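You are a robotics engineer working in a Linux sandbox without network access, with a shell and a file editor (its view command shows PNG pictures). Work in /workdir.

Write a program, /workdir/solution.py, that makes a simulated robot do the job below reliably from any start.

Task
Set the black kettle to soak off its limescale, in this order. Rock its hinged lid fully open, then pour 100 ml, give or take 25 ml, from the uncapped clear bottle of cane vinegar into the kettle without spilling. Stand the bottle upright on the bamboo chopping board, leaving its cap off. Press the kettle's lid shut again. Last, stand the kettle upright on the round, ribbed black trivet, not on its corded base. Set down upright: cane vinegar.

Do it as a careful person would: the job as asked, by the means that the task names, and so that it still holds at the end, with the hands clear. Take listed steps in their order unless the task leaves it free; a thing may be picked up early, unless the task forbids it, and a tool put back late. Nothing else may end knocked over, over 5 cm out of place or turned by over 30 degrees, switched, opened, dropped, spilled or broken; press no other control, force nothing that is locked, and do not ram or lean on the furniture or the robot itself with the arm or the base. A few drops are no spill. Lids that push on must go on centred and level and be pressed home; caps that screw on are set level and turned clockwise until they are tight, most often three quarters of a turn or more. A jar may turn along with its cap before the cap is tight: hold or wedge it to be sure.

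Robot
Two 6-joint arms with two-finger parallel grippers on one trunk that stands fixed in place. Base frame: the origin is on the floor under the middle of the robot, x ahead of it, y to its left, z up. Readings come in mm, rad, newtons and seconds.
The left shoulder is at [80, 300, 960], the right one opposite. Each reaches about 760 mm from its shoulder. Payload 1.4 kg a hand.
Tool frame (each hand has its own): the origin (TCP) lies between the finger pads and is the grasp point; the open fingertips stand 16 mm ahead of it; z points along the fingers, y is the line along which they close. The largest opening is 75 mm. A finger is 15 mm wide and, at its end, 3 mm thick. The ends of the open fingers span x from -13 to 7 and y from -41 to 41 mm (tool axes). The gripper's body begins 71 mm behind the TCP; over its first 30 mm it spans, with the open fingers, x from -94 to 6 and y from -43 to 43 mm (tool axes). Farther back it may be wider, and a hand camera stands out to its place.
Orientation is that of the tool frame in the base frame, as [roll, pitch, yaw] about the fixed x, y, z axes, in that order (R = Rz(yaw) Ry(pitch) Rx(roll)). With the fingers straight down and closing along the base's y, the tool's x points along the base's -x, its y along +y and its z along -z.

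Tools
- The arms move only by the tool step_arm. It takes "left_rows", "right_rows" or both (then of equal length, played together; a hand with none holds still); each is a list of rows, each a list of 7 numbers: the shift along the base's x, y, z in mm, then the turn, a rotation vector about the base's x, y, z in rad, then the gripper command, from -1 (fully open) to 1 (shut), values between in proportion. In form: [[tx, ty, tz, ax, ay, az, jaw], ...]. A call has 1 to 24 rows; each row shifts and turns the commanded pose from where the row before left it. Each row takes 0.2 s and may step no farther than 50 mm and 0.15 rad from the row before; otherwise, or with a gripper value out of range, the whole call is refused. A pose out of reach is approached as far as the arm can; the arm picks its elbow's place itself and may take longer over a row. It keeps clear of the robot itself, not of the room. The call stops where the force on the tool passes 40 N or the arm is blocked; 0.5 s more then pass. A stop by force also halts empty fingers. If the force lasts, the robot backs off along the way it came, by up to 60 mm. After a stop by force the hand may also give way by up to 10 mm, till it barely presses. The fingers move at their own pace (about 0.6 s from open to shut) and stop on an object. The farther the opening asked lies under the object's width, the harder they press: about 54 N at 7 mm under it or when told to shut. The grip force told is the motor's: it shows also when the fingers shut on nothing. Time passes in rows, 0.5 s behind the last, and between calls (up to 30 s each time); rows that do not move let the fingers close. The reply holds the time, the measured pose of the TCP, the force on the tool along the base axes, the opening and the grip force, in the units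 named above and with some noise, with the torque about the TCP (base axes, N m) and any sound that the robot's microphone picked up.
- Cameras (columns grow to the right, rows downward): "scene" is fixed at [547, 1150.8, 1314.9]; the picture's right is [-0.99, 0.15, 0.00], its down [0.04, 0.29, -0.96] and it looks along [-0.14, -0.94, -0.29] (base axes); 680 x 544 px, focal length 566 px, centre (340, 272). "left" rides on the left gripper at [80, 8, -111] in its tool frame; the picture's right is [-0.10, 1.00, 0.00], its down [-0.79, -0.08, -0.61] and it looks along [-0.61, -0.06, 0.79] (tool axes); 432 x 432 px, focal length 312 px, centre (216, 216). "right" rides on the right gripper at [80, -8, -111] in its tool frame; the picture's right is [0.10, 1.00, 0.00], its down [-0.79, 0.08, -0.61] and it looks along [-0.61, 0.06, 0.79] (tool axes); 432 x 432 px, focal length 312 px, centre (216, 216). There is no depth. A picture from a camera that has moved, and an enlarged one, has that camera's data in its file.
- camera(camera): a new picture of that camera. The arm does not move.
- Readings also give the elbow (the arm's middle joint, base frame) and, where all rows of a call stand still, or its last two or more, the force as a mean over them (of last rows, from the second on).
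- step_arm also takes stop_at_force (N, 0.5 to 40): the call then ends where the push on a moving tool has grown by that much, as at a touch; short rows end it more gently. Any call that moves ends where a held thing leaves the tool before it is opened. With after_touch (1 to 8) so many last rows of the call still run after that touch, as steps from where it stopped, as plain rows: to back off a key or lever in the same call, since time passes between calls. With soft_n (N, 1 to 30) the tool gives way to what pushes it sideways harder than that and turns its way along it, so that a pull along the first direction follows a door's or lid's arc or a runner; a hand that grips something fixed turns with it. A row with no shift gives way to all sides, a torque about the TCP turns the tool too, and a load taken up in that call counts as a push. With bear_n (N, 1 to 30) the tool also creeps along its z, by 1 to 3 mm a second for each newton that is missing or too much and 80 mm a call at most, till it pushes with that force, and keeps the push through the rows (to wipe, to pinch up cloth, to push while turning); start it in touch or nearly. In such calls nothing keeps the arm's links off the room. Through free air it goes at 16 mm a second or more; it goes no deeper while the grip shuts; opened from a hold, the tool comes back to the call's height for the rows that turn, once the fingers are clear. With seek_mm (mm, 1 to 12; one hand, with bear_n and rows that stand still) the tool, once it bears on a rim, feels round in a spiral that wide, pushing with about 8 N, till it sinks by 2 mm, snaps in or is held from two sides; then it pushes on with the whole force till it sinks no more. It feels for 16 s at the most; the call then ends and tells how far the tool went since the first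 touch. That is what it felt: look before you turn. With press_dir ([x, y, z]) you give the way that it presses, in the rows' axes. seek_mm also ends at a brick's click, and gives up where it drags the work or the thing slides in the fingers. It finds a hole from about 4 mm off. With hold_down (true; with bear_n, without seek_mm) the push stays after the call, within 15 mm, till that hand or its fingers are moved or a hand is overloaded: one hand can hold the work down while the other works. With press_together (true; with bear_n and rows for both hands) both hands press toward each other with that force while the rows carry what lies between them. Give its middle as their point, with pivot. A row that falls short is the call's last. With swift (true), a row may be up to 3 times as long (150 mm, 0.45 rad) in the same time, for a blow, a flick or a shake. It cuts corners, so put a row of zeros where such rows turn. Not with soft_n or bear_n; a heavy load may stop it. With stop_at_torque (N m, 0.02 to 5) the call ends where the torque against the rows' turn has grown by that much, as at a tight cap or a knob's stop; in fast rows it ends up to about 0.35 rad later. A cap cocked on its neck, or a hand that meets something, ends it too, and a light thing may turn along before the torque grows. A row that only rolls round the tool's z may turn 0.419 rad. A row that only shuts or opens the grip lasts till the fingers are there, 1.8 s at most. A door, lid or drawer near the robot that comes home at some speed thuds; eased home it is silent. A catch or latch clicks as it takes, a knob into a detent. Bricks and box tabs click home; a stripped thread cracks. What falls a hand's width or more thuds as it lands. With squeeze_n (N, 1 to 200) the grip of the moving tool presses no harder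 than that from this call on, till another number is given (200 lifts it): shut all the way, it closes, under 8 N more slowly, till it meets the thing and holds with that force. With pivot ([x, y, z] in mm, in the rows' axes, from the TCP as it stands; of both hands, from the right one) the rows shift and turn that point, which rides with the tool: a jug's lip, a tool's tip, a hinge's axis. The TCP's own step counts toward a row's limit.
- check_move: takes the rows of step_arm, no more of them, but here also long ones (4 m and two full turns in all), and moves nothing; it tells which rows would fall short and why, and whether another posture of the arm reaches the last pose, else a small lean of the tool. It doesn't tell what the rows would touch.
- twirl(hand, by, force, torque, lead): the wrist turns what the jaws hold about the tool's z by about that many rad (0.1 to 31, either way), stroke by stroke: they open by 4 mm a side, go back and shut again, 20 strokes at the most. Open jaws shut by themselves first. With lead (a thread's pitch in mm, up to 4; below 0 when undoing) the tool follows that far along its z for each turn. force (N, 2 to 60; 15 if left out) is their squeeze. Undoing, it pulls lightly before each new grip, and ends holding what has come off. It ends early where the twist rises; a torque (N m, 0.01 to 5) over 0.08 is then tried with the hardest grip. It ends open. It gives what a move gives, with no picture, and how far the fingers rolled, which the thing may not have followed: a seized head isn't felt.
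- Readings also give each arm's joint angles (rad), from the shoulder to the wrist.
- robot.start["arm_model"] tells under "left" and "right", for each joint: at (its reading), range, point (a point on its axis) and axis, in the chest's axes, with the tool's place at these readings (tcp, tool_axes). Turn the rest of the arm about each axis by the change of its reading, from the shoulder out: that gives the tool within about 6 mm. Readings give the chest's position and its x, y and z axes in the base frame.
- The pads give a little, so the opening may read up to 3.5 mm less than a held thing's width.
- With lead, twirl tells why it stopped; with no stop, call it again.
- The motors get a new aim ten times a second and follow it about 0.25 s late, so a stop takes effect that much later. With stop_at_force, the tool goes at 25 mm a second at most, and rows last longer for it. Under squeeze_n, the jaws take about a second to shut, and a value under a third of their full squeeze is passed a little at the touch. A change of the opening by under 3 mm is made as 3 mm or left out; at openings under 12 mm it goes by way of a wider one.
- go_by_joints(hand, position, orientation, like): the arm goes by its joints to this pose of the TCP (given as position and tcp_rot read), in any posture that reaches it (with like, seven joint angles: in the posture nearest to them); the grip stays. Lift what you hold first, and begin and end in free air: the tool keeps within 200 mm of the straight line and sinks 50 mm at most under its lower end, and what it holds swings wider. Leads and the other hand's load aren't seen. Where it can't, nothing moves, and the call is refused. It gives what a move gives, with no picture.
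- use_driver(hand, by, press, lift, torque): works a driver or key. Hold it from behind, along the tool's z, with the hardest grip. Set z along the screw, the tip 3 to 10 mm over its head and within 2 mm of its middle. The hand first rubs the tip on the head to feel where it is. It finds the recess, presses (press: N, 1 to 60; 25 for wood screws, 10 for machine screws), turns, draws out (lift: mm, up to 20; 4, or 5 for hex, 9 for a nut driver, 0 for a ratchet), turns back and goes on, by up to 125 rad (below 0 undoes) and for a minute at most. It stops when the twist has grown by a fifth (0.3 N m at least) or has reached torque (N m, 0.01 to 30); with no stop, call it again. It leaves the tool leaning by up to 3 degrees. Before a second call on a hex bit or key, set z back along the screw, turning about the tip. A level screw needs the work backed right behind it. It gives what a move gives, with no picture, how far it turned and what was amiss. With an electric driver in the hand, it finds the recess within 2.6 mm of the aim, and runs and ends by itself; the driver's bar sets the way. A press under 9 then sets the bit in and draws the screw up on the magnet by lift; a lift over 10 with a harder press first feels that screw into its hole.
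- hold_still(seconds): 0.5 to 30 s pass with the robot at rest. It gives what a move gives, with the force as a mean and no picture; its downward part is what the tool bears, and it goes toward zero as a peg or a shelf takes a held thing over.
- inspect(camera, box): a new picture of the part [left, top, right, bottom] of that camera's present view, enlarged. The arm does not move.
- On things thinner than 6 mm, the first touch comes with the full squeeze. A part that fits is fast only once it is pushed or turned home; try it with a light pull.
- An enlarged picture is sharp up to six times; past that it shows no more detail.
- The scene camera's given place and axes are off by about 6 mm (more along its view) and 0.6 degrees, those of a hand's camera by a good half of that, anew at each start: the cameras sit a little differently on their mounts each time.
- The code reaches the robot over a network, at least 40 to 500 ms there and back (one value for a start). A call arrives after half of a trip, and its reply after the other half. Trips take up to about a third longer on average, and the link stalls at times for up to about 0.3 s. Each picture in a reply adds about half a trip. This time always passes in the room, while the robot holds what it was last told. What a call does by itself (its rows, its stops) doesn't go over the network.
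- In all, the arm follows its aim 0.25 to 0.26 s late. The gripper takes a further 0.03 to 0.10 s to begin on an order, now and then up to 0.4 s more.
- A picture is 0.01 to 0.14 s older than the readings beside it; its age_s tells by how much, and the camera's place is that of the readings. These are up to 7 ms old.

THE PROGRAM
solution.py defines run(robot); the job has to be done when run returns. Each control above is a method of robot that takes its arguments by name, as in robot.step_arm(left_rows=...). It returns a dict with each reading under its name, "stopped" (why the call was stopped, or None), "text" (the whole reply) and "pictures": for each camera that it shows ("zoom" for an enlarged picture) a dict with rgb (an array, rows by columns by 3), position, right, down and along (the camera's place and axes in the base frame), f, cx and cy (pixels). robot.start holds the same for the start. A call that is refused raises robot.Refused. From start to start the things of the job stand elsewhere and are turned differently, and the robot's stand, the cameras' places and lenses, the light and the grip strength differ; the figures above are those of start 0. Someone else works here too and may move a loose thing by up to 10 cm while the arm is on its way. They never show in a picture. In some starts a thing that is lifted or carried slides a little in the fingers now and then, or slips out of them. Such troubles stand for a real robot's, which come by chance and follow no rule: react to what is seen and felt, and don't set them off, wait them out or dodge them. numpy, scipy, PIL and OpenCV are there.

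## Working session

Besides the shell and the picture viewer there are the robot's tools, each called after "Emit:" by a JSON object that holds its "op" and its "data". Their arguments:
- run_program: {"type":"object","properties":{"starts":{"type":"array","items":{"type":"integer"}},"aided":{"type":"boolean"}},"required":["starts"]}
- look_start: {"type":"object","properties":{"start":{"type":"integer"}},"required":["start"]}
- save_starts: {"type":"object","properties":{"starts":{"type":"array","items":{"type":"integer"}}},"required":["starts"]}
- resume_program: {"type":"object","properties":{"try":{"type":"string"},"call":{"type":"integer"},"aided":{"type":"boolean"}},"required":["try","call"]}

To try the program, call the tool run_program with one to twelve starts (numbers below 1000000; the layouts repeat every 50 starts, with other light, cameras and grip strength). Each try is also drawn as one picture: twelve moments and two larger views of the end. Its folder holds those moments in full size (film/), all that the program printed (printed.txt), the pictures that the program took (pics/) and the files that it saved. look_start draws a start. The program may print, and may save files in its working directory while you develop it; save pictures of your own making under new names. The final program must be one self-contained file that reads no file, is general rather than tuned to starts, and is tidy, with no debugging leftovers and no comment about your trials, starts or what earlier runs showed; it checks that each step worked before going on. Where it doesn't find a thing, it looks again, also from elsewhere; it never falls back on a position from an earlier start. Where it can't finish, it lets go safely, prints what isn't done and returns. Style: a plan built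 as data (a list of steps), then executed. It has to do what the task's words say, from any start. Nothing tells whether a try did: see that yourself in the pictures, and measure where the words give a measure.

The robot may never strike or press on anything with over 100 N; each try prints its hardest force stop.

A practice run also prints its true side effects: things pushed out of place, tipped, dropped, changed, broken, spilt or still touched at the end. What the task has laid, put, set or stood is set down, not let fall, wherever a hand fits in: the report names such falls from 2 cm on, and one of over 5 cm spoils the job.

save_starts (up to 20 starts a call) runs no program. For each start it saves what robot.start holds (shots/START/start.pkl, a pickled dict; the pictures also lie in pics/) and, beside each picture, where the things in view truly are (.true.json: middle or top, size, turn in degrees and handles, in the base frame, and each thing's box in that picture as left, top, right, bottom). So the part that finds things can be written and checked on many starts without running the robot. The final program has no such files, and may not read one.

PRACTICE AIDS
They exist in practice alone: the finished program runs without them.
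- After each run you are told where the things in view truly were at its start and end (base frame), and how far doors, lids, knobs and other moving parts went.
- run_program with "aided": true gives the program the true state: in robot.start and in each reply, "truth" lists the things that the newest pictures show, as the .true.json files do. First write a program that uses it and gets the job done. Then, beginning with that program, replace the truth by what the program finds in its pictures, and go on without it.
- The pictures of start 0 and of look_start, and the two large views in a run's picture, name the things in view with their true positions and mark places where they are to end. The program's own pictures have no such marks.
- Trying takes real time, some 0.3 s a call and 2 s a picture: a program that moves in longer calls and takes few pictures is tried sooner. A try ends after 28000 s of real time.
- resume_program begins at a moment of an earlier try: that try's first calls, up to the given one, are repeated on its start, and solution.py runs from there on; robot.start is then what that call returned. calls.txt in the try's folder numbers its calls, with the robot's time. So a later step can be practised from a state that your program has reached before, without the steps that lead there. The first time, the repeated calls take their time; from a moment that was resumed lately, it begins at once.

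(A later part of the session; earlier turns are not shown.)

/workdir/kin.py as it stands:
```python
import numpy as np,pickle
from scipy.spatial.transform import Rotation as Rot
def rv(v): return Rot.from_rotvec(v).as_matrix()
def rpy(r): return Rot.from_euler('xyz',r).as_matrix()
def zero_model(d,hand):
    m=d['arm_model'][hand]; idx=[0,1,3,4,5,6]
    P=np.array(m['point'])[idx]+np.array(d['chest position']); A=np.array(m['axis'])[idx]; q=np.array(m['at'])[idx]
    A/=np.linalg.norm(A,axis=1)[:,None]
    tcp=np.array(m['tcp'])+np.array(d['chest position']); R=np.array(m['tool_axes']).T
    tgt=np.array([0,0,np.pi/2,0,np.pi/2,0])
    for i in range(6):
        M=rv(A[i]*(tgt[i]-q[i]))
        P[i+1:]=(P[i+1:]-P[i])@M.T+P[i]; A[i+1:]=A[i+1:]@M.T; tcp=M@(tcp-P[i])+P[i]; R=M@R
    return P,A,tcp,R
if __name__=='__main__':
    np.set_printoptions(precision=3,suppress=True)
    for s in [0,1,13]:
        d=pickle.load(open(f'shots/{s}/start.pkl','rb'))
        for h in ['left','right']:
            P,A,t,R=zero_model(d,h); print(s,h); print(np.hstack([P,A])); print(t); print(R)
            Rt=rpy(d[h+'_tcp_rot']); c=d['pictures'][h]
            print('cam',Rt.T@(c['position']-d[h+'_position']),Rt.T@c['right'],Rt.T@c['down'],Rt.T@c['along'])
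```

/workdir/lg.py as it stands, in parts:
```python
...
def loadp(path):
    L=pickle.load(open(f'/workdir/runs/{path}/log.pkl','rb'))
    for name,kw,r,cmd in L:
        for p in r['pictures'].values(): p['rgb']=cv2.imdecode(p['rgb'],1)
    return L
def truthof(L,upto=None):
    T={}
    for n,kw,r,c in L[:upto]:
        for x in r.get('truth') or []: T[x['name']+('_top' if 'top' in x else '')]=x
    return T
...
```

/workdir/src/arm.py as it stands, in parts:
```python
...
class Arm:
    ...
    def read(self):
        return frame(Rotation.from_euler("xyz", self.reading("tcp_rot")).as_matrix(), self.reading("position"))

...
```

```bash
cd /workdir && cat src/vis.py src/kettle.py
```

```text
# ---------------------------------------------------------------- pictures and model fitting

def frame(rot=np.eye(3), position=(0, 0, 0)):
    matrix = np.eye(4)
    matrix[:3, :3], matrix[:3, 3] = rot, position
    return matrix


def carry(matrix, points):
    return np.asarray(points) @ matrix[:3, :3].T + matrix[:3, 3]


def nudged(pose, step, about=(0, 0, 0)):
    """A pose shifted by step[:3] and turned by step[3:6] round one of its own points (world axes)."""
    rot, centre = turn(step[3:6]), carry(pose, about)
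    return frame(rot, centre - rot @ centre + step[:3]) @ pose


def ring(radius, height, count=48, centre=(0, 0)):
    a = np.arange(count) * 2 * np.pi / count
    return np.c_[centre[0] + radius * np.cos(a), centre[1] + radius * np.sin(a), np.full(count, height)]


class Picture:
    """A picture with its camera; 'layers' holds the maps that edges and lines are sought in."""

    def __init__(self, data, hidden=None):
        self.rgb = data["rgb"]
        u, _, vt = np.linalg.svd(np.c_[data["right"], data["down"], data["along"]])
        self.pose = frame(u @ vt, data["position"])
        self.f, self.centre = data["f"], np.array([data["cx"] - 0.5, data["cy"] - 0.5])
        self.seen = np.ones(self.rgb.shape[:2], np.float32) if hidden is None else 1 - hidden.astype(np.float32)
        self.light = np.log(self.rgb.astype(np.float32) + 14)
        self.layers = {}

    def layer(self, name, blur):
        if (name, blur) not in self.layers:
            red, green, blue = self.light.transpose(2, 0, 1)
            grey = (red + green + blue) / 3
            source = {"grey": grey, "blue": 2.0 * (blue - red) - 0.5 * grey}[name]
            self.layers[name, blur] = cv2.GaussianBlur(source, (0, 0), blur)
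        return self.layers[name, blur]

    def pixels(self, local):
        return self.centre + self.f * local[..., :2] / np.maximum(local[..., 2:], 5.0)

    def project(self, points):
        return self.pixels(carry(np.linalg.inv(self.pose), points))

    def on_level(self, pixels, height):
        rays = np.c_[(np.atleast_2d(pixels) - self.centre) / self.f, np.ones(len(np.atleast_2d(pixels)))]
        rays = rays @ self.pose[:3, :3].T
        return self.pose[:3, 3] + rays * ((height - self.pose[2, 3]) / rays[:, 2:])


def sample(image, pixels, border=cv2.BORDER_REPLICATE):
    flat = np.ascontiguousarray(pixels, np.float32).reshape(-1, 2)
    padded = np.zeros((len(flat) // 512 + 1, 512, 2), np.float32)
    padded.reshape(-1, 2)[:len(flat)] = flat
    values = cv2.remap(image, padded, None, cv2.INTER_LINEAR, borderMode=border)
    return values.reshape(-1, *image.shape[2:])[:len(flat)].reshape(*pixels.shape[:-1], *image.shape[2:])


def outline(parts, local_of, step):
    """Points on the joint outline of convex parts: (point, a point farther along it, part number).

    The outside lies to the same side of each pair. local_of takes a part's points to camera axes.
    """
    hulls, found = [], []
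    for k, part in enumerate(parts):
        local = local_of(part)
        flat = (1000 * local[:, :2] / np.maximum(local[:, 2:], 5.0)).astype(np.float32)
        order = cv2.convexHull(flat, returnPoints=False)[:, 0]
        hulls.append(flat[order])
        corners = part[np.r_[order, order[0]]]
        run = np.r_[0, np.cumsum(np.linalg.norm(np.diff(corners, axis=0), axis=1))]
        at = np.arange(step[k] / 2, run[-1], step[k])
        pair = [np.stack([np.interp(at + d, run, c, period=run[-1]) for c in corners.T], 1) for d in (0, 1.0, -1.0)]
        found.append(np.c_[pair[0], pair[0] + (pair[1] - pair[2]) / 2, np.full(len(at), k)])
    found = np.vstack(found)
    local = local_of(found[:, :3])
    flat, keep = 1000 * local[:, :2] / np.maximum(local[:, 2:], 5.0), local[:, 2] > 30
    for k, hull in enumerate(hulls):
        side = np.roll(hull, -1, 0) - hull
        side /= np.linalg.norm(side, axis=1, keepdims=True) + 1e-9
        offset = flat[:, None] - hull
        depth = (side[:, 0] * offset[..., 1] - side[:, 1] * offset[..., 0]).min(1)
        keep &= (found[:, 6] == k) | (depth < -200 / local[:, 2])
    return found[keep, :3], found[keep, 3:6], found[keep, 6].astype(int)


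class Marks:
    """Model points to be matched: each is an edge (width 0) or a line of some width (mm) in a layer."""

    def __init__(self, points, onward, layer="grey", width=0.0, contrast=0.5, moving=None):
        self.points, self.onward, self.layer, self.width, self.contrast = points, onward, layer, width, contrast
        self.moving = np.zeros(len(points), bool) if moving is None else moving


def evidence(picture, marks, pixels, normals, width, blur):
    """How well each pixel shows the mark: 1 for the expected contrast or more, 0 for none."""
    image = picture.layer(marks.layer, blur)
    if marks.width:
        out = normals * (0.5 * width + 1.2 * blur + 0.4)
        middle = sample(image, pixels)
        rise = np.minimum(middle - sample(image, pixels + out), middle - sample(image, pixels - out))
    else:
        out = normals * (1.2 * blur)
        rise = sample(image, pixels + out) - sample(image, pixels - out)
    return rise / marks.contrast


def placed(picture, marks, to_camera):
    """Pixels, normals and pixels per mm of marks; to_camera holds the fixed and the moving part's transform."""
    both = np.stack([marks.points, marks.onward])
    local = np.where(marks.moving[:, None], carry(to_camera[1], both), carry(to_camera[0], both))
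    here, there = picture.pixels(local)
    along = there - here
    along /= np.linalg.norm(along, axis=1, keepdims=True) + 1e-9
    return here, np.c_[along[:, 1], -along[:, 0]], picture.f / np.maximum(local[0, :, 2], 5.0)


def fit(sightings, start, spread, reaches=(6, 4, 2.5, 1.5, 1.5)):
    """Least-squares fit of parameters to pictures, with a Gaussian prior round zero.

    A sighting is (picture, marks_of, pose_of): pose_of(x) gives the thing's transforms to the camera, and
    marks_of(transforms) its marks. Returns the parameters, the share of marks matched in each picture,
    and the parameters' covariance. Reaches are in thousandths of a radian times five, or pixels if more.
    """
    x, spread = np.array(start, float), np.asarray(spread, float)
    for reach in reaches:
        matches, shares = [], []
        for picture, marks_of, pose_of in sightings:
            to_camera, hits, tried = pose_of(x), 0, 0
            for marks in marks_of(to_camera):
                if not len(marks.points):
                    continue
                pixels, normals, scale = placed(picture, marks, to_camera)
                span = max(2.0, reach * np.median(scale))
                shifts = np.linspace(-span, span, 2 * int(np.ceil(span * 2)) + 1)
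                probes = pixels[:, None] + shifts[:, None] * normals[:, None]
                seen = sample(picture.seen, probes, cv2.BORDER_CONSTANT) > 0.99
                score = seen * evidence(picture, marks, probes, normals[:, None],
                                        (marks.width * scale)[:, None, None], 0.9)
                peak = np.zeros_like(score)
                peak[:, 1:-1] = (score[:, 1:-1] >= score[:, :-2]) & (score[:, 1:-1] > score[:, 2:]) & seen[:, 2:] & seen[:, :-2]
                best = np.argmax(peak * np.tanh(np.maximum(score, 0)) * (1 - 0.5 * (shifts / span) ** 2), 1)
                best, rows = np.clip(best, 1, len(shifts) - 2), np.arange(len(best))
                a, b, c = (score[rows, best + d] for d in (-1, 0, 1))
                offset = shifts[best] + (shifts[1] - shifts[0]) * np.clip(0.5 * (a - c) / (a - 2 * b + c - 1e-9), -1, 1)
                weight = peak[rows, best] * np.clip(b, 0, 1) * (b > 0.25)
                tried += seen[:, len(shifts) // 2].sum()
                hits += ((weight > 0) & (np.abs(offset) < np.maximum(1.2, 0.9 * scale))).sum()
                matches.append((picture, marks, pose_of, pixels + offset[:, None] * normals, normals, weight,
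                                span, np.hypot(0.6, 0.6 * scale)))
            shares.append(hits / max(tried, 25))

        def misses(x):
            poses = {id(m[2]): None for m in matches}
            for m in matches:
                if poses[id(m[2])] is None:
                    poses[id(m[2])] = m[2](x)
            return np.concatenate([((placed(m[0], m[1], poses[id(m[2])])[0] - m[3]) * m[4]).sum(1) for m in matches])

        if not matches:
            return x, [0.0] * len(sightings), np.diag(spread ** 2)
        weight, noise = np.concatenate([m[5] for m in matches]), np.concatenate([m[7] for m in matches])
        span = np.concatenate([np.full(len(m[5]), m[6]) for m in matches])
        miss = misses(x)
        slopes = np.stack([(misses(x + 0.01 * d) - miss) * 100 for d in np.diag(spread)], 1)
        step = np.zeros(len(x))
        for width in (1.0, 0.6, 0.4, 0.3):
            w = weight / noise ** 2 / (1 + ((miss + slopes @ step) / np.maximum(width * span, 0.6)) ** 2) ** 2
            normal = slopes.T @ (slopes * w[:, None]) + np.eye(len(x))
            step = -np.linalg.solve(normal, slopes.T @ (w * miss) + x / spread)
        x = x + step * spread
    return x, shares, np.linalg.inv(normal) * np.outer(spread, spread)


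# ---------------------------------------------------------------- the kettle

COUNTER = 900.0
RIM_HEIGHT, RIM_RADIUS, FOOT_RADIUS = 196.0, 59.0, 78.0
HINGE, KNOB, LID_OPEN = np.array([58.0, 0, 199]), np.array([-16.0, 0, 222]), np.radians(82)
HANDLE_RADIUS = 11.2
HANDLE = np.array([[55, 0, 178], [96, 0, 182.3], [111.3, 0, 176], [120.6, 0, 162], [122.6, 0, 139],
                   [127, 0, 70], [121.4, 0, 55], [109.6, 0, 46], [70, 0, 35]])
SWITCH = heading(np.radians(-61.5))


def lid_frame(angle):
    return nudged(np.eye(4), np.r_[0, 0, 0, 0, angle, 0], HINGE)


def kettle_parts():
    """Convex parts of the body and of the lid. Origin: the middle of the foot; x points to the handle."""
    k = np.arange(160) + 0.5
    height, a = 1 - k / 80, k * np.pi * (3 - 5 ** 0.5)
    ball = HANDLE_RADIUS * np.c_[np.sqrt(1 - height ** 2) * np.cos(a), np.sqrt(1 - height ** 2) * np.sin(a), height]
    pot = np.vstack([ring(r, z, 64) for r, z in ((76, 0), (78, 2.5), (78, 14), (69.3, 105), (59.3, 195))])
    spout = np.array([[-82.3, 2, 195], [-82.3, -2, 195], [-53, 27, 195], [-53, -27, 195], [-63, 0, 161],
                      [-56, 22, 170], [-56, -22, 170]])
    across = np.cross(Z, SWITCH)
    lever = np.array([SWITCH * r + across * s + Z * z for r in (95, 119) for s in (-11, 11) for z in (19.5, 25.5)])
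    dome = np.vstack([ring(r, z) for r, z in ((58.6, 197.5), (58.6, 200.8), (50, 204.4), (23, 208.4), (8, 210.3))])
    dome[:, 0] = np.maximum(dome[:, 0], -38)
    cap = np.vstack([ring(r, z, 24, KNOB[:2]) for r, z in ((7, 217), (11, 219), (12, 222), (11, 225), (7, 227))])
    stem = np.vstack([ring(5.1, z, 16, KNOB[:2]) for z in (207, 219)])
    handle = [np.vstack([a + ball, b + ball]) for a, b in zip(HANDLE, HANDLE[1:])]
    return [pot, spout, lever] + handle, [dome, cap, stem]


BODY_PARTS, LID_PARTS = kettle_parts()


def kettle_marks(to_camera, step=5.0):
    swing = np.linalg.inv(to_camera[0]) @ to_camera[1]
    parts = BODY_PARTS + [carry(swing, part) for part in LID_PARTS]
    steps = [step] * len(BODY_PARTS) + [0.8 * step, 0.4 * step, 0.4 * step]
    points, onward, part = outline(parts, lambda p: carry(to_camera[0], p), steps)
    moving, back = part >= len(BODY_PARTS), np.linalg.inv(swing)
    points[moving], onward[moving] = carry(back, points[moving]), carry(back, onward[moving])
    return [Marks(points, onward, moving=moving)]
```

```bash
cd /workdir && cat src/arm.py src/dev3.py
```

```text
# ---------------------------------------------------------------- moving an arm

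STIFFNESS = np.array([80.0, 80.0, 80.0, 10.0, 10.0, 10.0])
SAFE_LOW = np.maximum(LOW + 0.01, [-9, -9, 0.42, -9, -9, -9])
SAFE_HIGH = HIGH - 0.01


class Trouble(Exception):
    """A step did not go as planned."""


def pose_of_joints(hand, q):
    return frame(*forward(hand, q)[::-1])


def joints_of_pose(hand, pose):
    return inverse(hand, pose[:3, 3], pose[:3, :3])


def between(a, b, share):
    rot = turn(share * rotvec(b[:3, :3] @ a[:3, :3].T)) @ a[:3, :3]
    return frame(rot, a[:3, 3] + share * (b[:3, 3] - a[:3, 3]))


def apart(a, b):
    return np.linalg.norm(b[:3, 3] - a[:3, 3]), np.linalg.norm(rotvec(b[:3, :3] @ a[:3, :3].T))


def shifted(pose, shift):
    return frame(position=shift) @ pose


def sag(hand, q, weight, centre):
    """How far each joint gives under a weight (N) that hangs at a point of the tool frame."""
    points, axes, tcp, rot = chain(hand, q)
    torque = (np.cross(tcp + rot @ centre - points, -weight * Z) * axes).sum(1) / 1000
    return torque / STIFFNESS


class Arm:
    """One arm. Poses are true ones: 'error' is what the camera has shown the readings to be off by."""

    def __init__(self, link, hand):
        self.link, self.hand = link, hand
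        self.error, self.trim = np.zeros(6), np.zeros(6)
        self.weight, self.centre = 0.0, np.zeros(3)
        self.jaw, self.order = -1.0, self.read()
        self.goal = self.pose()

    def reading(self, name):
        return self.link.state[f"{self.hand}_{name}"]

    def read(self):
        return frame(Rotation.from_euler("xyz", self.reading("tcp_rot")).as_matrix(), self.reading("position"))

    def joints(self):
        return joints_of_pose(self.hand, self.read())[0]

    def pose(self):
        read = self.read()
        return frame(read[:3, :3] @ turn(self.error[3:]), read[:3, 3] + self.error[:3])

    def solve(self, pose):
        return inverse(self.hand, pose[:3, 3] - self.error[:3], pose[:3, :3] @ turn(-self.error[3:]))

    def order_for(self, pose, share=1.0):
        q = self.solve(pose)[0]
        return q + self.trim - sag(self.hand, q, share * self.weight, self.centre)

    def send(self, orders, step=40.0, swing=0.12, **options):
        """Run through joint orders in rows of at most so many mm and rad. Returns why it stopped, or None."""
        poses, rows = [self.order], []
        for q in orders:
            start, end = poses[-1], pose_of_joints(self.hand, np.clip(q, SAFE_LOW, SAFE_HIGH))
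            length, angle = apart(start, end)
            count = max(1, int(np.ceil(max(length / step, angle / swing))))
            poses += [between(start, end, (k + 1) / count) for k in range(count)]
        for a, b in zip(poses, poses[1:]):
            rows.append([*(b - a)[:3, 3].tolist(), *rotvec(b[:3, :3] @ a[:3, :3].T).tolist(), self.jaw])
        for first in range(0, len(rows), 24):
            reply = self.link.call("step_arm", **{f"{self.hand}_rows": rows[first:first + 24]}, **options)
            self.order = poses[min(first + 24, len(rows))]
            if reply["stopped"] or "out of reach" in reply["text"]:
                self.order, self.goal, self.trim = self.read(), self.pose(), np.zeros(6)
                return reply["stopped"] or "out of reach"
        return None

    def follow(self, poses, step=40.0, swing=0.12, **options):
        """Go in straight lines from pose to pose."""
        path = [self.goal]
        for end in poses:
            length, angle = apart(path[-1], end)
            count = max(1, int(np.ceil(max(length / step, angle / swing) / 0.85)))
            path += [between(path[-1], end, (k + 1) / count) for k in range(count)]
        self.goal = path[-1]
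        return self.send([self.order_for(pose) for pose in path[1:]], min(49.0, 1.5 * step), min(0.148, 1.5 * swing), **options)

    def swing_to(self, pose, pace=0.08, **options):
        """Go with all joints turning evenly."""
        self.trim = np.zeros(6)
        start, end = joints_of_pose(self.hand, self.order)[0], self.order_for(pose)
        count = max(1, int(np.ceil(np.abs(end - start).max() / pace)))
        self.goal = pose
        return self.send([start + (end - start) * (k + 1) / count for k in range(count)], 49.0, 0.148, **options)

    def settle(self, within=1.5, tries=3, gain=0.9):
        """Take up what the soft joints are short of the goal."""
        for _ in range(tries):
            length, angle = apart(self.pose(), self.goal)
            if length < within and angle < within / 120:
                break
            self.trim = self.trim + gain * (self.solve(self.goal)[0] - self.joints())
            self.send([self.order_for(self.goal)], 12.0, 0.05)
        return apart(self.pose(), self.goal)[0]

    def grip(self, jaw, **options):
        self.jaw = float(jaw)
        self.link.call("step_arm", **{f"{self.hand}_rows": [[0.0] * 6 + [self.jaw]]}, **options)
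        return self.reading("finger_gap")

import pickle
class Link:
    def __init__(s, robot):
        s.robot = robot; s.state = robot.start; s.log = [('start', {}, dict(robot.start), {})]; s.n = 0; s.arms = {}
    def call(s, name, **kw):
        r = getattr(s.robot, name)(**kw); s.n += 1
        if 'left_position' in r: s.state = r
        if r.get('stopped') or 'out of reach' in r['text']: print('  !!', s.n, r.get('stopped') or 'out of reach')
        if 'heard' in r['text']: print('  heard', s.n, [l for l in r['text'].split('\n') if 'heard' in l])
        s.log.append((name, kw, dict(r), {}))
        return r
    def mark(s, tag=''):
        s.log[-1][3].update({h: {k: v for k, v in a.__dict__.items() if k != 'link'} for h, a in s.arms.items()}); print('MARK', s.n, tag)
    def save(s):
        out = []
        for name, kw, r, cmd in s.log:
            r = dict(r); r['pictures'] = {c: {k: (cv2.imencode('.png', v)[1] if k == 'rgb' else v) for k, v in p.items()} for c, p in (r.get('pictures') or {}).items()}
            out.append((name, kw, r, cmd))
        pickle.dump(out, open('log.pkl', 'wb'))
    def truth(s):
        T = {}
        for _, _, r, _ in s.log:
            for x in r.get('truth') or []: T[x['name'] + ('_top' if 'top' in x else '')] = x
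        return T
    def thing(s, name='kettle'):
        s.call('camera', camera='scene'); t = s.truth()[name]; return {k: t[k] for k in ('centre', 'yaw', 'tilt', 'now') if k in t}
    def zoom(s, P, half=150, cam='scene'):
        pic = [r['pictures'][cam] for n, k, r, c in s.log if cam in (r.get('pictures') or {})][-1]
        v = np.asarray(P, float) - pic['position']; z = v @ pic['along']; c = [pic['cx'] + pic['f'] * (v @ pic['right']) / z, pic['cy'] + pic['f'] * (v @ pic['down']) / z]
        r = half * pic['f'] / z; H, W = pic['rgb'].shape[:2]
        return s.call('inspect', camera=cam, box=[int(max(0, c[0] - r)), int(max(0, c[1] - r)), int(min(W, c[0] + r)), int(min(H, c[1] + r))])['pictures']['zoom']
def say(a, tag=''):
    e = a.pose(); g = a.goal
    print(a.link.n, tag, 't', a.link.state['t'], 'p', e[:3, 3].round(1), 'off', (e - g)[:3, 3].round(1), np.degrees(rotvec(e[:3, :3] @ g[:3, :3].T)).round(1), 'lag %.0f' % apart(a.read(), a.order)[0], 'dq', np.degrees(a.joints() - joints_of_pose(a.hand, a.order)[0]).round(1), 'F', a.reading('force'), 'gap', a.reading('finger_gap'))
def ready(a):
    p = a.goal.copy(); p[0, 3] = min(p[0, 3], 250); a.follow([p]); a.swing_to(frame(aim(0, 46), [250, BASE[a.hand][1], 1200]))
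def kframe(T):
    a=np.radians(T['kettle']['yaw']); c=np.array(T['kettle']['centre'])-28*heading(a); return frame(turn(Z*a),[c[0],c[1],900])
def grip_mask(shape=(432,432)):
    m=np.zeros(shape,np.uint8); m[305:]=1
    cv2.fillPoly(m,[np.array([[0,290],[125,160],[150,160],[150,310],[0,310]]),np.array([[280,310],[280,160],[310,160],[432,290],[432,310]])],1)
    return m
def coarse(pic,marks,tc,rng,blur=2.0):
    best=0
    d=np.stack(np.meshgrid(*[np.arange(-rng,rng+1,2.)]*2),-1).reshape(-1,1,2)
    for m in marks:
        px,n,sc=placed(pic,m,tc); pr=px+d
        best=best+(np.tanh(evidence(pic,m,pr,n,(m.width*sc)[:,None],blur))*sample(pic.seen,pr,cv2.BORDER_CONSTANT)).sum(1)
    return d[np.argmax(best),0]
def hand_fix(a,W,marks_of,lid=0.0):
    h=a.hand; pic=Picture(a.link.call('camera',camera=h)['pictures'][h],grip_mask())
    read=a.read(); mount=np.linalg.inv(read)@pic.pose
    g=a.pose(); first=not a.error.any()
    def pose_of(x):
        t=np.linalg.inv(nudged(g,x)@mount)@W; return t,t@lid_frame(lid)
    x=np.zeros(6); dd=coarse(pic,marks_of(pose_of(x)),pose_of(x),30 if first else 12)
    best=None
    for k in (0,1):
        x=np.zeros(6); x[3:]=k*pic.pose[:3,:3]@[dd[1]/pic.f,-dd[0]/pic.f,0]
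        res=fit([(pic,marks_of,pose_of)],x,np.array([5,5,5,.04,.04,.04])*(1 if first else .5),(10,8,6,4,3,2,1.5))
        if best is None or res[1][0]>best[1][0]: best=res
    x,sh,C=best; true=nudged(g,x); old=a.solve(a.goal)[0]
    a.error=np.r_[(true-read)[:3,3],rotvec(read[:3,:3].T@true[:3,:3])]
    print('fix',h,np.round(sh,2),'tcp err',a.error[:3].round(1),'rot',np.degrees(a.error[3:]).round(1))
def run(robot):
    np.set_printoptions(precision=2, suppress=True, linewidth=200)
    d = Link(robot); d.arms = {h: Arm(d, h) for h in BASE}
    if 'STATE' in globals():
        for h, v in pickle.loads(STATE).items(): d.arms[h].__dict__.update(v)
    try: main(d, d.arms['left'], d.arms['right'])
    finally: d.save()
```

```bash
cd /workdir && cat lg.py mont.py tab.py res.py && cat e12.py && ls runs/021_start4 runs/021_start4/pics && cat runs/021_start13/printed.txt | head -50
```

```text
exec(open('/workdir/src/kin.py').read())
import pickle,glob,json,sys
np.set_printoptions(precision=2,suppress=True,linewidth=200)
def load(run):
    f=glob.glob(f'/workdir/runs/{run}*/log.pkl')[0]
    L=pickle.load(open(f,'rb'))
    for name,kw,r,cmd in L:
        for p in r['pictures'].values(): p['rgb']=cv2.imdecode(p['rgb'],1)
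    return L
def proj(p,P):
    v=np.asarray(P,float)-p['position']; z=v@p['along']
    return np.stack([p['cx']+p['f']*(v@p['right'])/z,p['cy']+p['f']*(v@p['down'])/z],-1)
def loadp(path):
    L=pickle.load(open(f'/workdir/runs/{path}/log.pkl','rb'))
    for name,kw,r,cmd in L:
        for p in r['pictures'].values(): p['rgb']=cv2.imdecode(p['rgb'],1)
    return L
def truthof(L,upto=None):
    T={}
    for n,kw,r,c in L[:upto]:
        for x in r.get('truth') or []: T[x['name']+('_top' if 'top' in x else '')]=x
    return T
def pics(L): return [(i,kw.get('camera',c),c,p) for i,(n,kw,r,cmd) in enumerate(L) for c,p in r['pictures'].items()]
def gam(im,g=0.6): return (255*(im/255.)**g).astype(np.uint8)
def save(f,im): cv2.imwrite('/workdir/v/'+f,im[:,:,::-1])
import sys,numpy as np,cv2
# mont.py out cols size gamma files...
out,cols,size,g=sys.argv[1],int(sys.argv[2]),int(sys.argv[3]),float(sys.argv[4]); ims=[]
for f in sys.argv[5:]:
    im=cv2.imread(f); s=size/im.shape[0]; im=cv2.resize(im,None,fx=s,fy=s,interpolation=cv2.INTER_AREA if s<1 else cv2.INTER_CUBIC)
    im=(255*(im/255.)**g).astype(np.uint8); cv2.putText(im,f.split('/')[-1][:-4],(3,14),0,0.5,(0,255,255),1); ims.append(im)
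W=max(i.shape[1] for i in ims); H=max(i.shape[0] for i in ims)
ims=[np.pad(i,((0,H-i.shape[0]),(0,W-i.shape[1]),(0,0))) for i in ims]
while len(ims)%cols: ims.append(ims[0]*0)
cv2.imwrite(out,np.vstack([np.hstack(ims[i:i+cols]) for i in range(0,len(ims),cols)]))
import json,pickle,sys,glob,os
import numpy as np
def truth(s):
    T={}
    for c in ['scene','left','right']:
        for t in json.load(open(f'shots/{s}/pics/000_{c}.true.json'))['things']:
            k=t['name']+('_top' if 'top' in t else '')
            if k not in T: T[k]=t
    return T
if __name__=='__main__':
  for s in sorted(int(x) for x in os.listdir('shots')):
    T=truth(s); d=pickle.load(open(f'shots/{s}/start.pkl','rb'))
    g=lambda n,k:T.get(n,{}).get(k)
    print(s,'K',g('kettle','centre'),g('kettle','yaw'),g('kettle','size'),'lid',g('kettle lid','centre'),'B',g('cane vinegar bottle','centre'),g('cane vinegar bottle','size'),'T',g('trivet','centre'),'board',g('bamboo chopping board','centre'),g('bamboo chopping board','yaw'))
    print('    dish',g('spotted baking dish','centre'),g('spotted baking dish','yaw'),'cap',g('bottle cap','centre'),'mug',g('mug','centre'),'sw',g('kettle switch','centre'),'cam',d['pictures']['scene']['position'],d['pictures']['scene']['f'],d['pictures']['left']['f'],'L',d['left_position'],'R',d['right_position'],d['chest position'], [k for k in T if k not in truth(0)])
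# res.py run call : prints a line that restores the arms' state of that moment
import pickle,sys
L=pickle.load(open(f'/workdir/runs/{sys.argv[1]}/log.pkl','rb')); c=L[int(sys.argv[2])][3]
assert c
print('STATE=',repr(pickle.dumps(c)))
def radial(h,p): return np.degrees(np.arctan2(p[1]-BASE[h][1],p[0]-BASE[h][0]))
def viewpose(h,target,dist,elev,dh=0):
    # camera at distance dist from target, looking down at elev
    for e in np.arange(elev,-20,-3.):
      for dd in (0,30,60):
        hd=radial(h,target)+dh; R=aim(hd,e+32); cam=target-(dist+dd)*(heading(np.radians(hd))*np.cos(np.radians(e))-Z*np.sin(np.radians(e)))
        p=cam-R@[80,0,-111]
        if inverse(h,p,R)[1]>0.03 and p[2]>985: return frame(R,p)
def main(d,l,r):
    for a in (r,l):
        p=a.goal.copy(); p[0,3]=min(p[0,3],250); a.follow([p]); a.swing_to(frame(aim(0,46),[250,BASE[a.hand][1],1200]))
    l.swing_to(frame(aim(70,46),BASE['left']+190*heading(1.22)+Z*240))
    d.call('camera',camera='left'); sc=d.call('camera',camera='scene')['pictures']['scene']; T=d.truth(); K=kframe(T); pic=Picture(sc)
    box=pic.project(np.array([[x,y,z] for x in (330,830) for y in (-450,300) for z in (900,1120)]))
    lo=np.maximum(box.min(0),0); hi=np.minimum(box.max(0),[680,544]); print(lo,hi)
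    d.call('inspect',camera='scene',box=[int(v) for v in (*lo,*hi)])
    B=np.array(T['cane vinegar bottle']['centre']); V=np.array(T['trivet']['centre'])
    d.zoom(K[:3,3]+Z*110,160); d.zoom(B,135); d.zoom(V,130)
    r.swing_to(viewpose('right',K[:3,3]+Z*120,370,28)); d.call('camera',camera='right')
    k=carry(K,KNOB); R=aim(radial('right',k)-30,33); r.swing_to(frame(R,k-R[:,2]*110)); d.call('camera',camera='right')
    r.swing_to(frame(aim(0,46),[250,-300,1200])); r.swing_to(viewpose('right',V,300,40)); d.call('camera',camera='right')
    r.swing_to(frame(aim(0,46),[250,-300,1200])); l.swing_to(frame(aim(0,46),[250,300,1200]))
    l.swing_to(viewpose('left',V,300,40)); d.call('camera',camera='left')
    l.swing_to(viewpose('left',B,340,25)); d.call('camera',camera='left')
    l.swing_to(viewpose('left',B+Z*10,240,12)); d.call('camera',camera='left')
runs/021_start4:
calls.txt
film
film.png
log.pkl
pics
printed.txt
solution.py

runs/021_start4/pics:
000_left.json
000_left.png
000_right.json
000_right.png
000_scene.json
000_scene.png
008_left.json
008_left.png
009_scene.json
009_scene.png
010_zoom.json
010_zoom.png
011_zoom.json
011_zoom.png
012_zoom.json
012_zoom.png
013_zoom.json
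013_zoom.png
016_right.json
016_right.png
018_right.json
018_right.png
022_right.json
022_right.png
028_left.json
028_left.png
030_left.json
030_left.png
033_left.json
033_left.png
[116.92 138.54] [380.97 349.85]
  !! 17 stopped in row 9 (right hand): the force on the tool passed its limit at 40 N (the readings are from after the stop); the commanded pose is now the measured one
```

```bash
cd /workdir && cat e9.py e10.py e11.py; cat b1.py | head -60; cat f1.py | head -40
```

```text
def lift(a,weight,centre,up,back=0):
    a.weight,a.centre=weight,np.array(centre,float); g=a.goal
    a.send([a.order_for(g,s) for s in (.25,.5,.75,1)],10,.04)
    a.follow([shifted(g,Z*up-back*g[:3,2])],12)
def main(d,l,r):
    ready(r); ready(l); d.call('camera',camera='scene'); T=d.truth()
    B=np.array(T['cane vinegar bottle']['centre']); B[2]=1000
    hd=np.degrees(np.arctan2(B[1]-300,B[0]-60)); R=aim(hd,8); z=R[:,2]; a=l
    a.swing_to(frame(aim(hd,25),B-z*120+[0,0,90]))
    a.follow([frame(R,B-z*60)]); a.settle(); d.mark()
    for deep,sq in [(-4,200),(0,200),(0,25),(6,25),(14,200),(30,200),(45,200)]:
        B=np.array(d.thing('cane vinegar bottle')['centre']); B[2]=1000
        a.follow([frame(R,B+z*deep-[0,0,0])],15); a.settle(); g=a.goal; a.grip(1,squeeze_n=sq)
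        def rel():
            t=d.thing('cane vinegar bottle'); print('   ',d.state['t'],a.reading('finger_gap'),a.reading('grip_force'),carry(np.linalg.inv(a.pose()),t['centre']).round(1),t['tilt'],t['yaw'])
        print(deep,sq); rel(); lift(a,2.8,[45,0,-10],60); rel(); q=a.order_for(a.goal); dq=np.array([0,.03,.03,.06,0,0])
        for k in range(3):
            for i in range(3): a.send([q+s*dq*t for s in (1,-1,1) for t in (1,1,.75,.5,.25,0,0)],49,.148)
            rel()
        a.follow([g],10); a.weight=0; a.send([a.order_for(g)],8); a.grip(-1); a.trim[:]=0; a.follow([frame(R,B-z*60)],15)
def weigh(a,q,cycles=6,amp=1.0,tag=''):
    dq=np.array([0,.03,.03,.06,0,0])*amp; Z_=[]; J=[]; F=[]
    a.send([q],15)
    for c in range(cycles+1):
        for s in (1,-1):
            a.send([q+s*dq*t for t in (1,1,.75,.5,.25,0,0)],49,.148)
            if c: Z_.append(a.read()[2,3]-forward(a.hand,q)[0][2]); J.append(np.array(a.reading('joint angles'))[[1,3]]); F.append(a.reading('force')[2])
    Z_=np.array(Z_).reshape(-1,2); print(tag,'t',a.link.state['t'],'down',Z_[:,0].round(1),'up',Z_[:,1].round(1),'mean',Z_.mean(1).round(2),'=> %.2f'%Z_.mean(),'J',np.degrees(np.mean(J,0)),'F %.2f'%np.mean(F))
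def main(d,l,r):
    a=l; d.call('camera',camera='scene'); home=a.goal; q=a.order_for(home); print(np.degrees(q),sag('left',q,1,a.centre),forward('left',q+sag('left',q,1,a.centre))[0]-forward('left',q)[0])
    B=d.truth()['cane vinegar bottle']
    weigh(a,q,tag='A'); weigh(a,q,amp=.5,tag='A half'); weigh(a,q,amp=1.5,tag='A 1.5')
    G=frame(aim(-14,8),[0,0,100]); G[:3,3]+=6*G[:3,2]; hd=-14
    def W(th):
        rot=turn(heading(np.radians(hd))*np.radians(th)); m=np.array([600,60,1130+90*np.cos(np.radians(th))]); return frame(rot,m-rot@[0,0,203])@G
    for th in (80,84,87):
        a.follow([W(0),W(40),W(65)],20,.1); a.settle(); a.follow([W(th)],5,.01); say(a,'tilt'); print(d.thing('cane vinegar bottle'))
        d.zoom([600,130,1130],130); d.call('hold_still',seconds=8); d.zoom([600,130,1130],130); say(a,'held')
        a.follow([W(65),W(40),W(0),home],20,.1); a.trim[:]=0
        weigh(a,q,tag=str(th))
    weigh(a,q,tag='again')
def main(d,l,r):
    ready(r); ready(l); a=r
    for h0,h1,shift,sq in [(-35,45,[0,0,0],200),(-35,45,[-30,40,0],200),(45,-35,[0,0,0],25),(0,0,[0,-50,0],200)]:
        d.call('camera',camera='scene'); T=d.truth(); K=kframe(T); k=carry(K,KNOB); R=aim(h0,33); z=R[:,2]
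        a.trim[:]=0; a.swing_to(frame(R,k-z*110-[0,0,5])); hand_fix(a,K,kettle_marks)
        a.follow([frame(R,k-z*40)]); a.settle(); a.follow([frame(R,k-z*4)],10); a.settle(); say(a,'at')
        a.grip(1,squeeze_n=sq); say(a,'grip'); d.zoom(k,110); g=a.goal; print(d.thing())
        for part in range(4):
            P=[]
            for t in np.linspace(part/4,(part+1)/4,6)[1:]:
                P.append(nudged(K,np.r_[np.array(shift)*t,0,0,np.radians(h1-h0)*t])@np.linalg.inv(K)@g)
            a.follow(P,8,.06); say(a,'turn'); print('   ',d.thing(),d.truth()['kettle lid']['now'],kframe(d.truth())[:2,3]-K[:2,3])
        d.zoom(k,110); a.grip(-0.2); print('   ',d.thing()); a.follow([shifted(a.goal,[0,0,25]-a.goal[:3,2]*50)]); a.grip(-1)
exec(open('lg.py').read())
for f in ['vis','arm','kettle']: exec(open(f'src/{f}.py').read())
ims=[]
for run in ['005_start1','005_start2','005_start3','005_start8','005_start9','005_start10']:
    L=loadp(run); T=truthof(L,6); B=np.array(T['cane vinegar bottle']['centre']); B[2]=900
    p=[p for i,cam,c,p in pics(L) if c=='zoom'][1]; pic=Picture(p)
    v=B-p['position']; s=unit(np.cross(v,Z))
    # rectify onto the vertical plane through the axis, 5 px per mm
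    u,w=np.meshgrid(np.arange(-60,60,.2),np.arange(230,-30,-.2)); P=B+u[...,None]*s+w[...,None]*Z
    im=gam(cv2.remap(p['rgb'],pic.project(P).astype(np.float32),None,cv2.INTER_CUBIC),.8)
    for z in range(-20,230,10): cv2.line(im,(0,(230-z)*5),(25 if z%50 else 60,(230-z)*5),(255,0,0),1)
    for x in range(-50,60,10): cv2.line(im,((x+60)*5,0),((x+60)*5,25),(255,0,0),1)
    print(run,np.degrees(np.arcsin(-(v[2]+100)/np.linalg.norm(v+[0,0,100]))),T['cane vinegar bottle']['yaw'],np.degrees(np.arctan2(-v[1],-v[0])))
    ims.append(im[:,60:-60])
save('m.png',np.hstack(ims[:5]))
exec(open('lg.py').read())
for f in ['vis','arm','kettle']: exec(open(f'src/{f}.py').read())
for h in ('right','left'):
    acc=[]
    for s in range(20):
        d=pickle.load(open(f'shots/{s}/start.pkl','rb')); p=d['pictures'][h]; pic=Picture(p)
        read=frame(Rotation.from_euler('xyz',d[h+'_tcp_rot']).as_matrix(),d[h+'_position']); m=np.linalg.inv(read)@pic.pose
        if s<3: print(h,p['f'],m[:3,3].round(2),m[:3,2].round(4),m[:3,0].round(4))
        acc.append(p['rgb'])
    acc=np.array(acc); 
    g=acc.mean(3); dark=(g<np.percentile(g.reshape(20,-1),38,axis=1)[:,None,None]).mean(0)
    save(f'f_{h}.png',cv2.resize(np.hstack([gam(np.median(acc,0),.6),np.dstack([dark*255]*3).astype(np.uint8)]),None,fx=2,fy=2,interpolation=cv2.INTER_CUBIC))
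    if h=='right': save('m.png',np.vstack([np.hstack([cv2.resize(gam(a[140:230,100:330],.6),None,fx=2,fy=2) for a in acc[r*4:r*4+4]]) for r in range(4)]))
```

```bash
cd /workdir && python3 mont.py v/m.png 4 400 0.75 runs/021_start4/pics/0{08,09,10,11,12,13,16,18,22,28,30,33}*.png && cat runs/021_start13/calls.txt | head -30
```

```text
1 2.2 s step_arm
2 4.9 s step_arm
3 5.8 s step_arm
4 8.2 s step_arm
5 12.1 s step_arm
6 12.2 s camera
7 12.5 s camera
8 12.7 s inspect
9 13.0 s inspect
10 13.2 s inspect
11 13.5 s inspect
12 15.4 s step_arm
13 15.6 s camera
14 18.5 s step_arm
15 18.7 s camera
16 22.0 s step_arm
17 24.3 s step_arm
18 24.5 s camera
19 26.7 s step_arm
20 30.6 s step_arm
21 32.6 s step_arm
22 32.8 s camera
23 34.5 s step_arm
24 34.7 s camera
25 36.8 s step_arm
26 37.0 s camera
```

View /workdir/v/m.png

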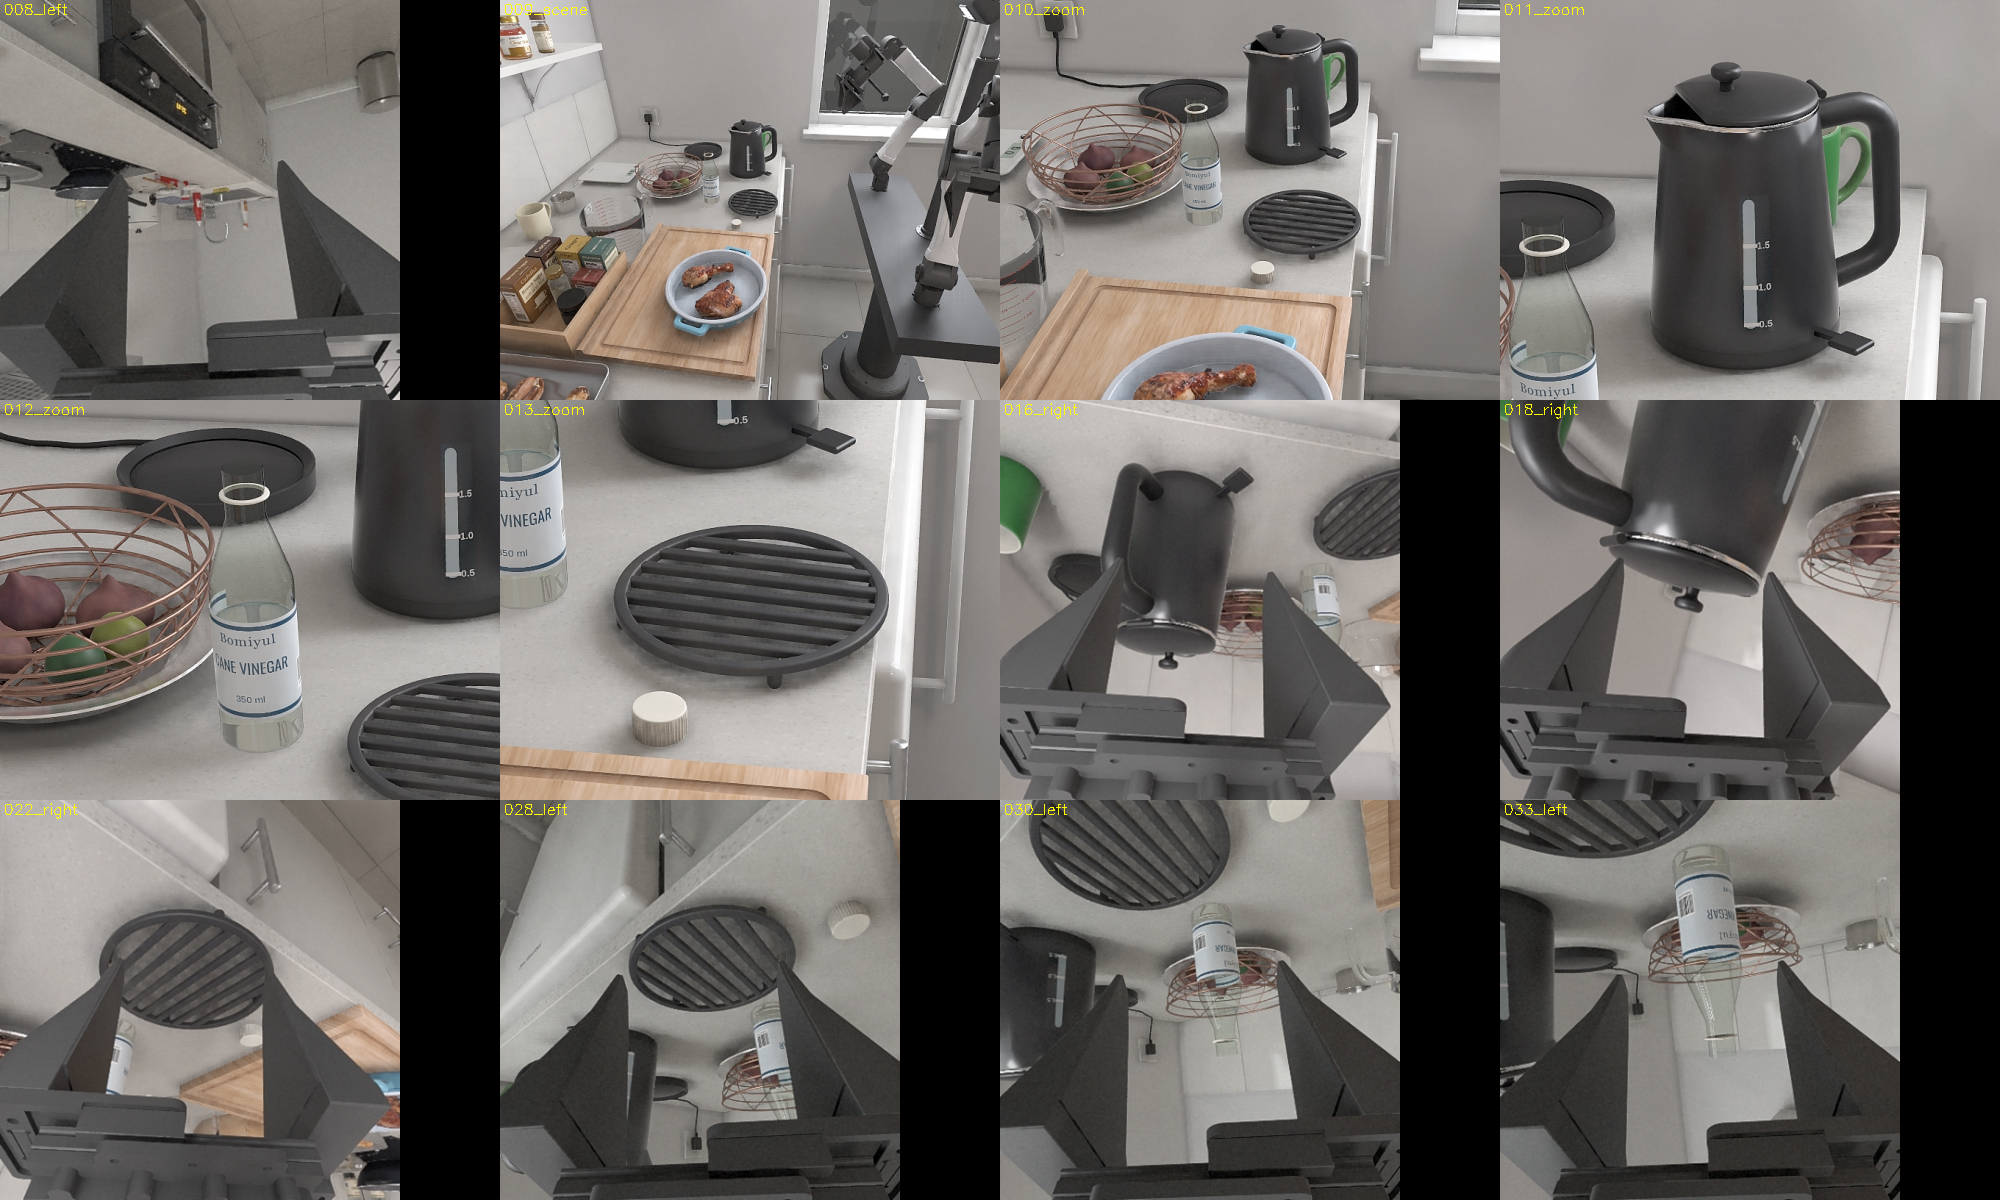

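```bash
cd /workdir && cat > t2.py <<'E'
exec(open('lg.py').read())
for f in ['vis','arm','kettle']: exec(open(f'src/{f}.py').read())
L=loadp('021_start13'); T=truthof(L)
for k in ('kettle','trivet','cane vinegar bottle'): print(T[k])
for i in (16,17):
    r=L[i][2]; print(r['text'][:900])
E
python3 t2.py; ls runs/021_start13/pics; python3 mont.py v/m.png 4 400 0.75 runs/021_start13/pics/0*{scene,zoom,right,left}.png
```

```text
{'name': 'kettle', 'centre': [434.0, -136.0, 998.0], 'size': [219.0, 156.0, 196.0], 'yaw': 4.0, 'tilt': 0, 'foot_top_z': [900.0, 1096.0], 'handles': [[527.0, -130.0, 1013.0]]}
{'name': 'trivet', 'centre': [416.0, 81.0, 909.0], 'size': [180.0, 180.0, 18.0], 'yaw': -85.0, 'tilt': 0, 'foot_top_z': [900.0, 918.0]}
{'name': 'cane vinegar bottle', 'centre': [582.0, 207.0, 1001.0], 'size': [58.0, 58.0, 203.0], 'yaw': -19.0, 'tilt': 0, 'foot_top_z': [900.0, 1103.0]}
t: 22.0
left_position: [126.0, 477.9, 1200.0]
left_tcp_rot: [-3.14, 0.77, -1.922]
left_force: [0.0, -0.2, 1.6]
left_torque: [-0.03, 0.03, 0.02]
left_finger_gap: 75.0
left_grip_force: 0.0
left_joint angles: [-1.216, -0.443, 0.0, 1.307, 1.508, 1.571, 0.002]
left_elbow: [28.1, 213.2, 1199.0]
right_position: [252.3, -299.7, 1199.4]
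right_tcp_rot: [3.14, 0.773, 3.14]
right_force: [0.4, 0.0, -2.6]
right_torque: [0.02, -0.1, -0.04]
right_finger_gap: 75.0
right_grip_force: 0.0
right_joint angles: [0.002, -0.442, 0.0, 1.314, 1.497, 1.571, 0.002]
right_elbow: [-33.0, -300.0, 1199.0]
right joints allow a turn about the tool's z of: [2.443, -2.443]
chest position: [0.1, -0.3, 960.1]
chest axes: [[1.0, 0.0, 0.0], [0.0, 1.0, 0.0], [0.0, 0.0, 1.0]]
t: 24.3
left_position: [126.2, 477.8, 1200.0]
left_tcp_rot: [-3.14, 0.77, -1.923]
left_force: [0.0, 0.1, 0.9]
left_torque: [-0.01, 0.0, -0.01]
left_finger_gap: 75.0
left_grip_force: 0.2
left_joint angles: [-1.215, -0.443, 0.0, 1.307, 1.508, 1.573, 0.003]
left_elbow: [28.1, 213.2, 1199.0]
right_position: [349.8, -147.1, 1117.1]
right_tcp_rot: [-3.124, 0.487, -2.651]
right_force: [0.7, 1.1, 1.4]
right_torque: [-0.06, -0.03, -0.03]
right_finger_gap: 75.0
right_grip_force: 0.0
right_joint angles: [0.494, 0.059, 0.0, 1.227, 1.368, 1.588, 0.003]
right_elbow: [90.9, -283.0, 1224.0]
right joints allow a turn about the tool's z of: [2.094, -2.094]
chest position: [0.1, -0.3, 960.1]
chest axes: [[1.0, 0.0, 0.0], [0.0, 1.0, 0.0], [0.0, 0.0, 1.0]]
stops so far: 1, the hardest at 40 N
stopped in row 9 (right hand): the force on the tool passed its limit at 40 N (the readings are from after the stop);
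000_left.json
000_left.png
000_right.json
000_right.png
000_scene.json
000_scene.png
008_left.json
008_left.png
009_scene.json
009_scene.png
010_zoom.json
010_zoom.png
011_zoom.json
011_zoom.png
012_zoom.json
012_zoom.png
013_zoom.json
013_zoom.png
015_right.json
015_right.png
018_right.json
018_right.png
022_right.json
022_right.png
027_left.json
027_left.png
029_left.json
029_left.png
032_left.json
032_left.png
```

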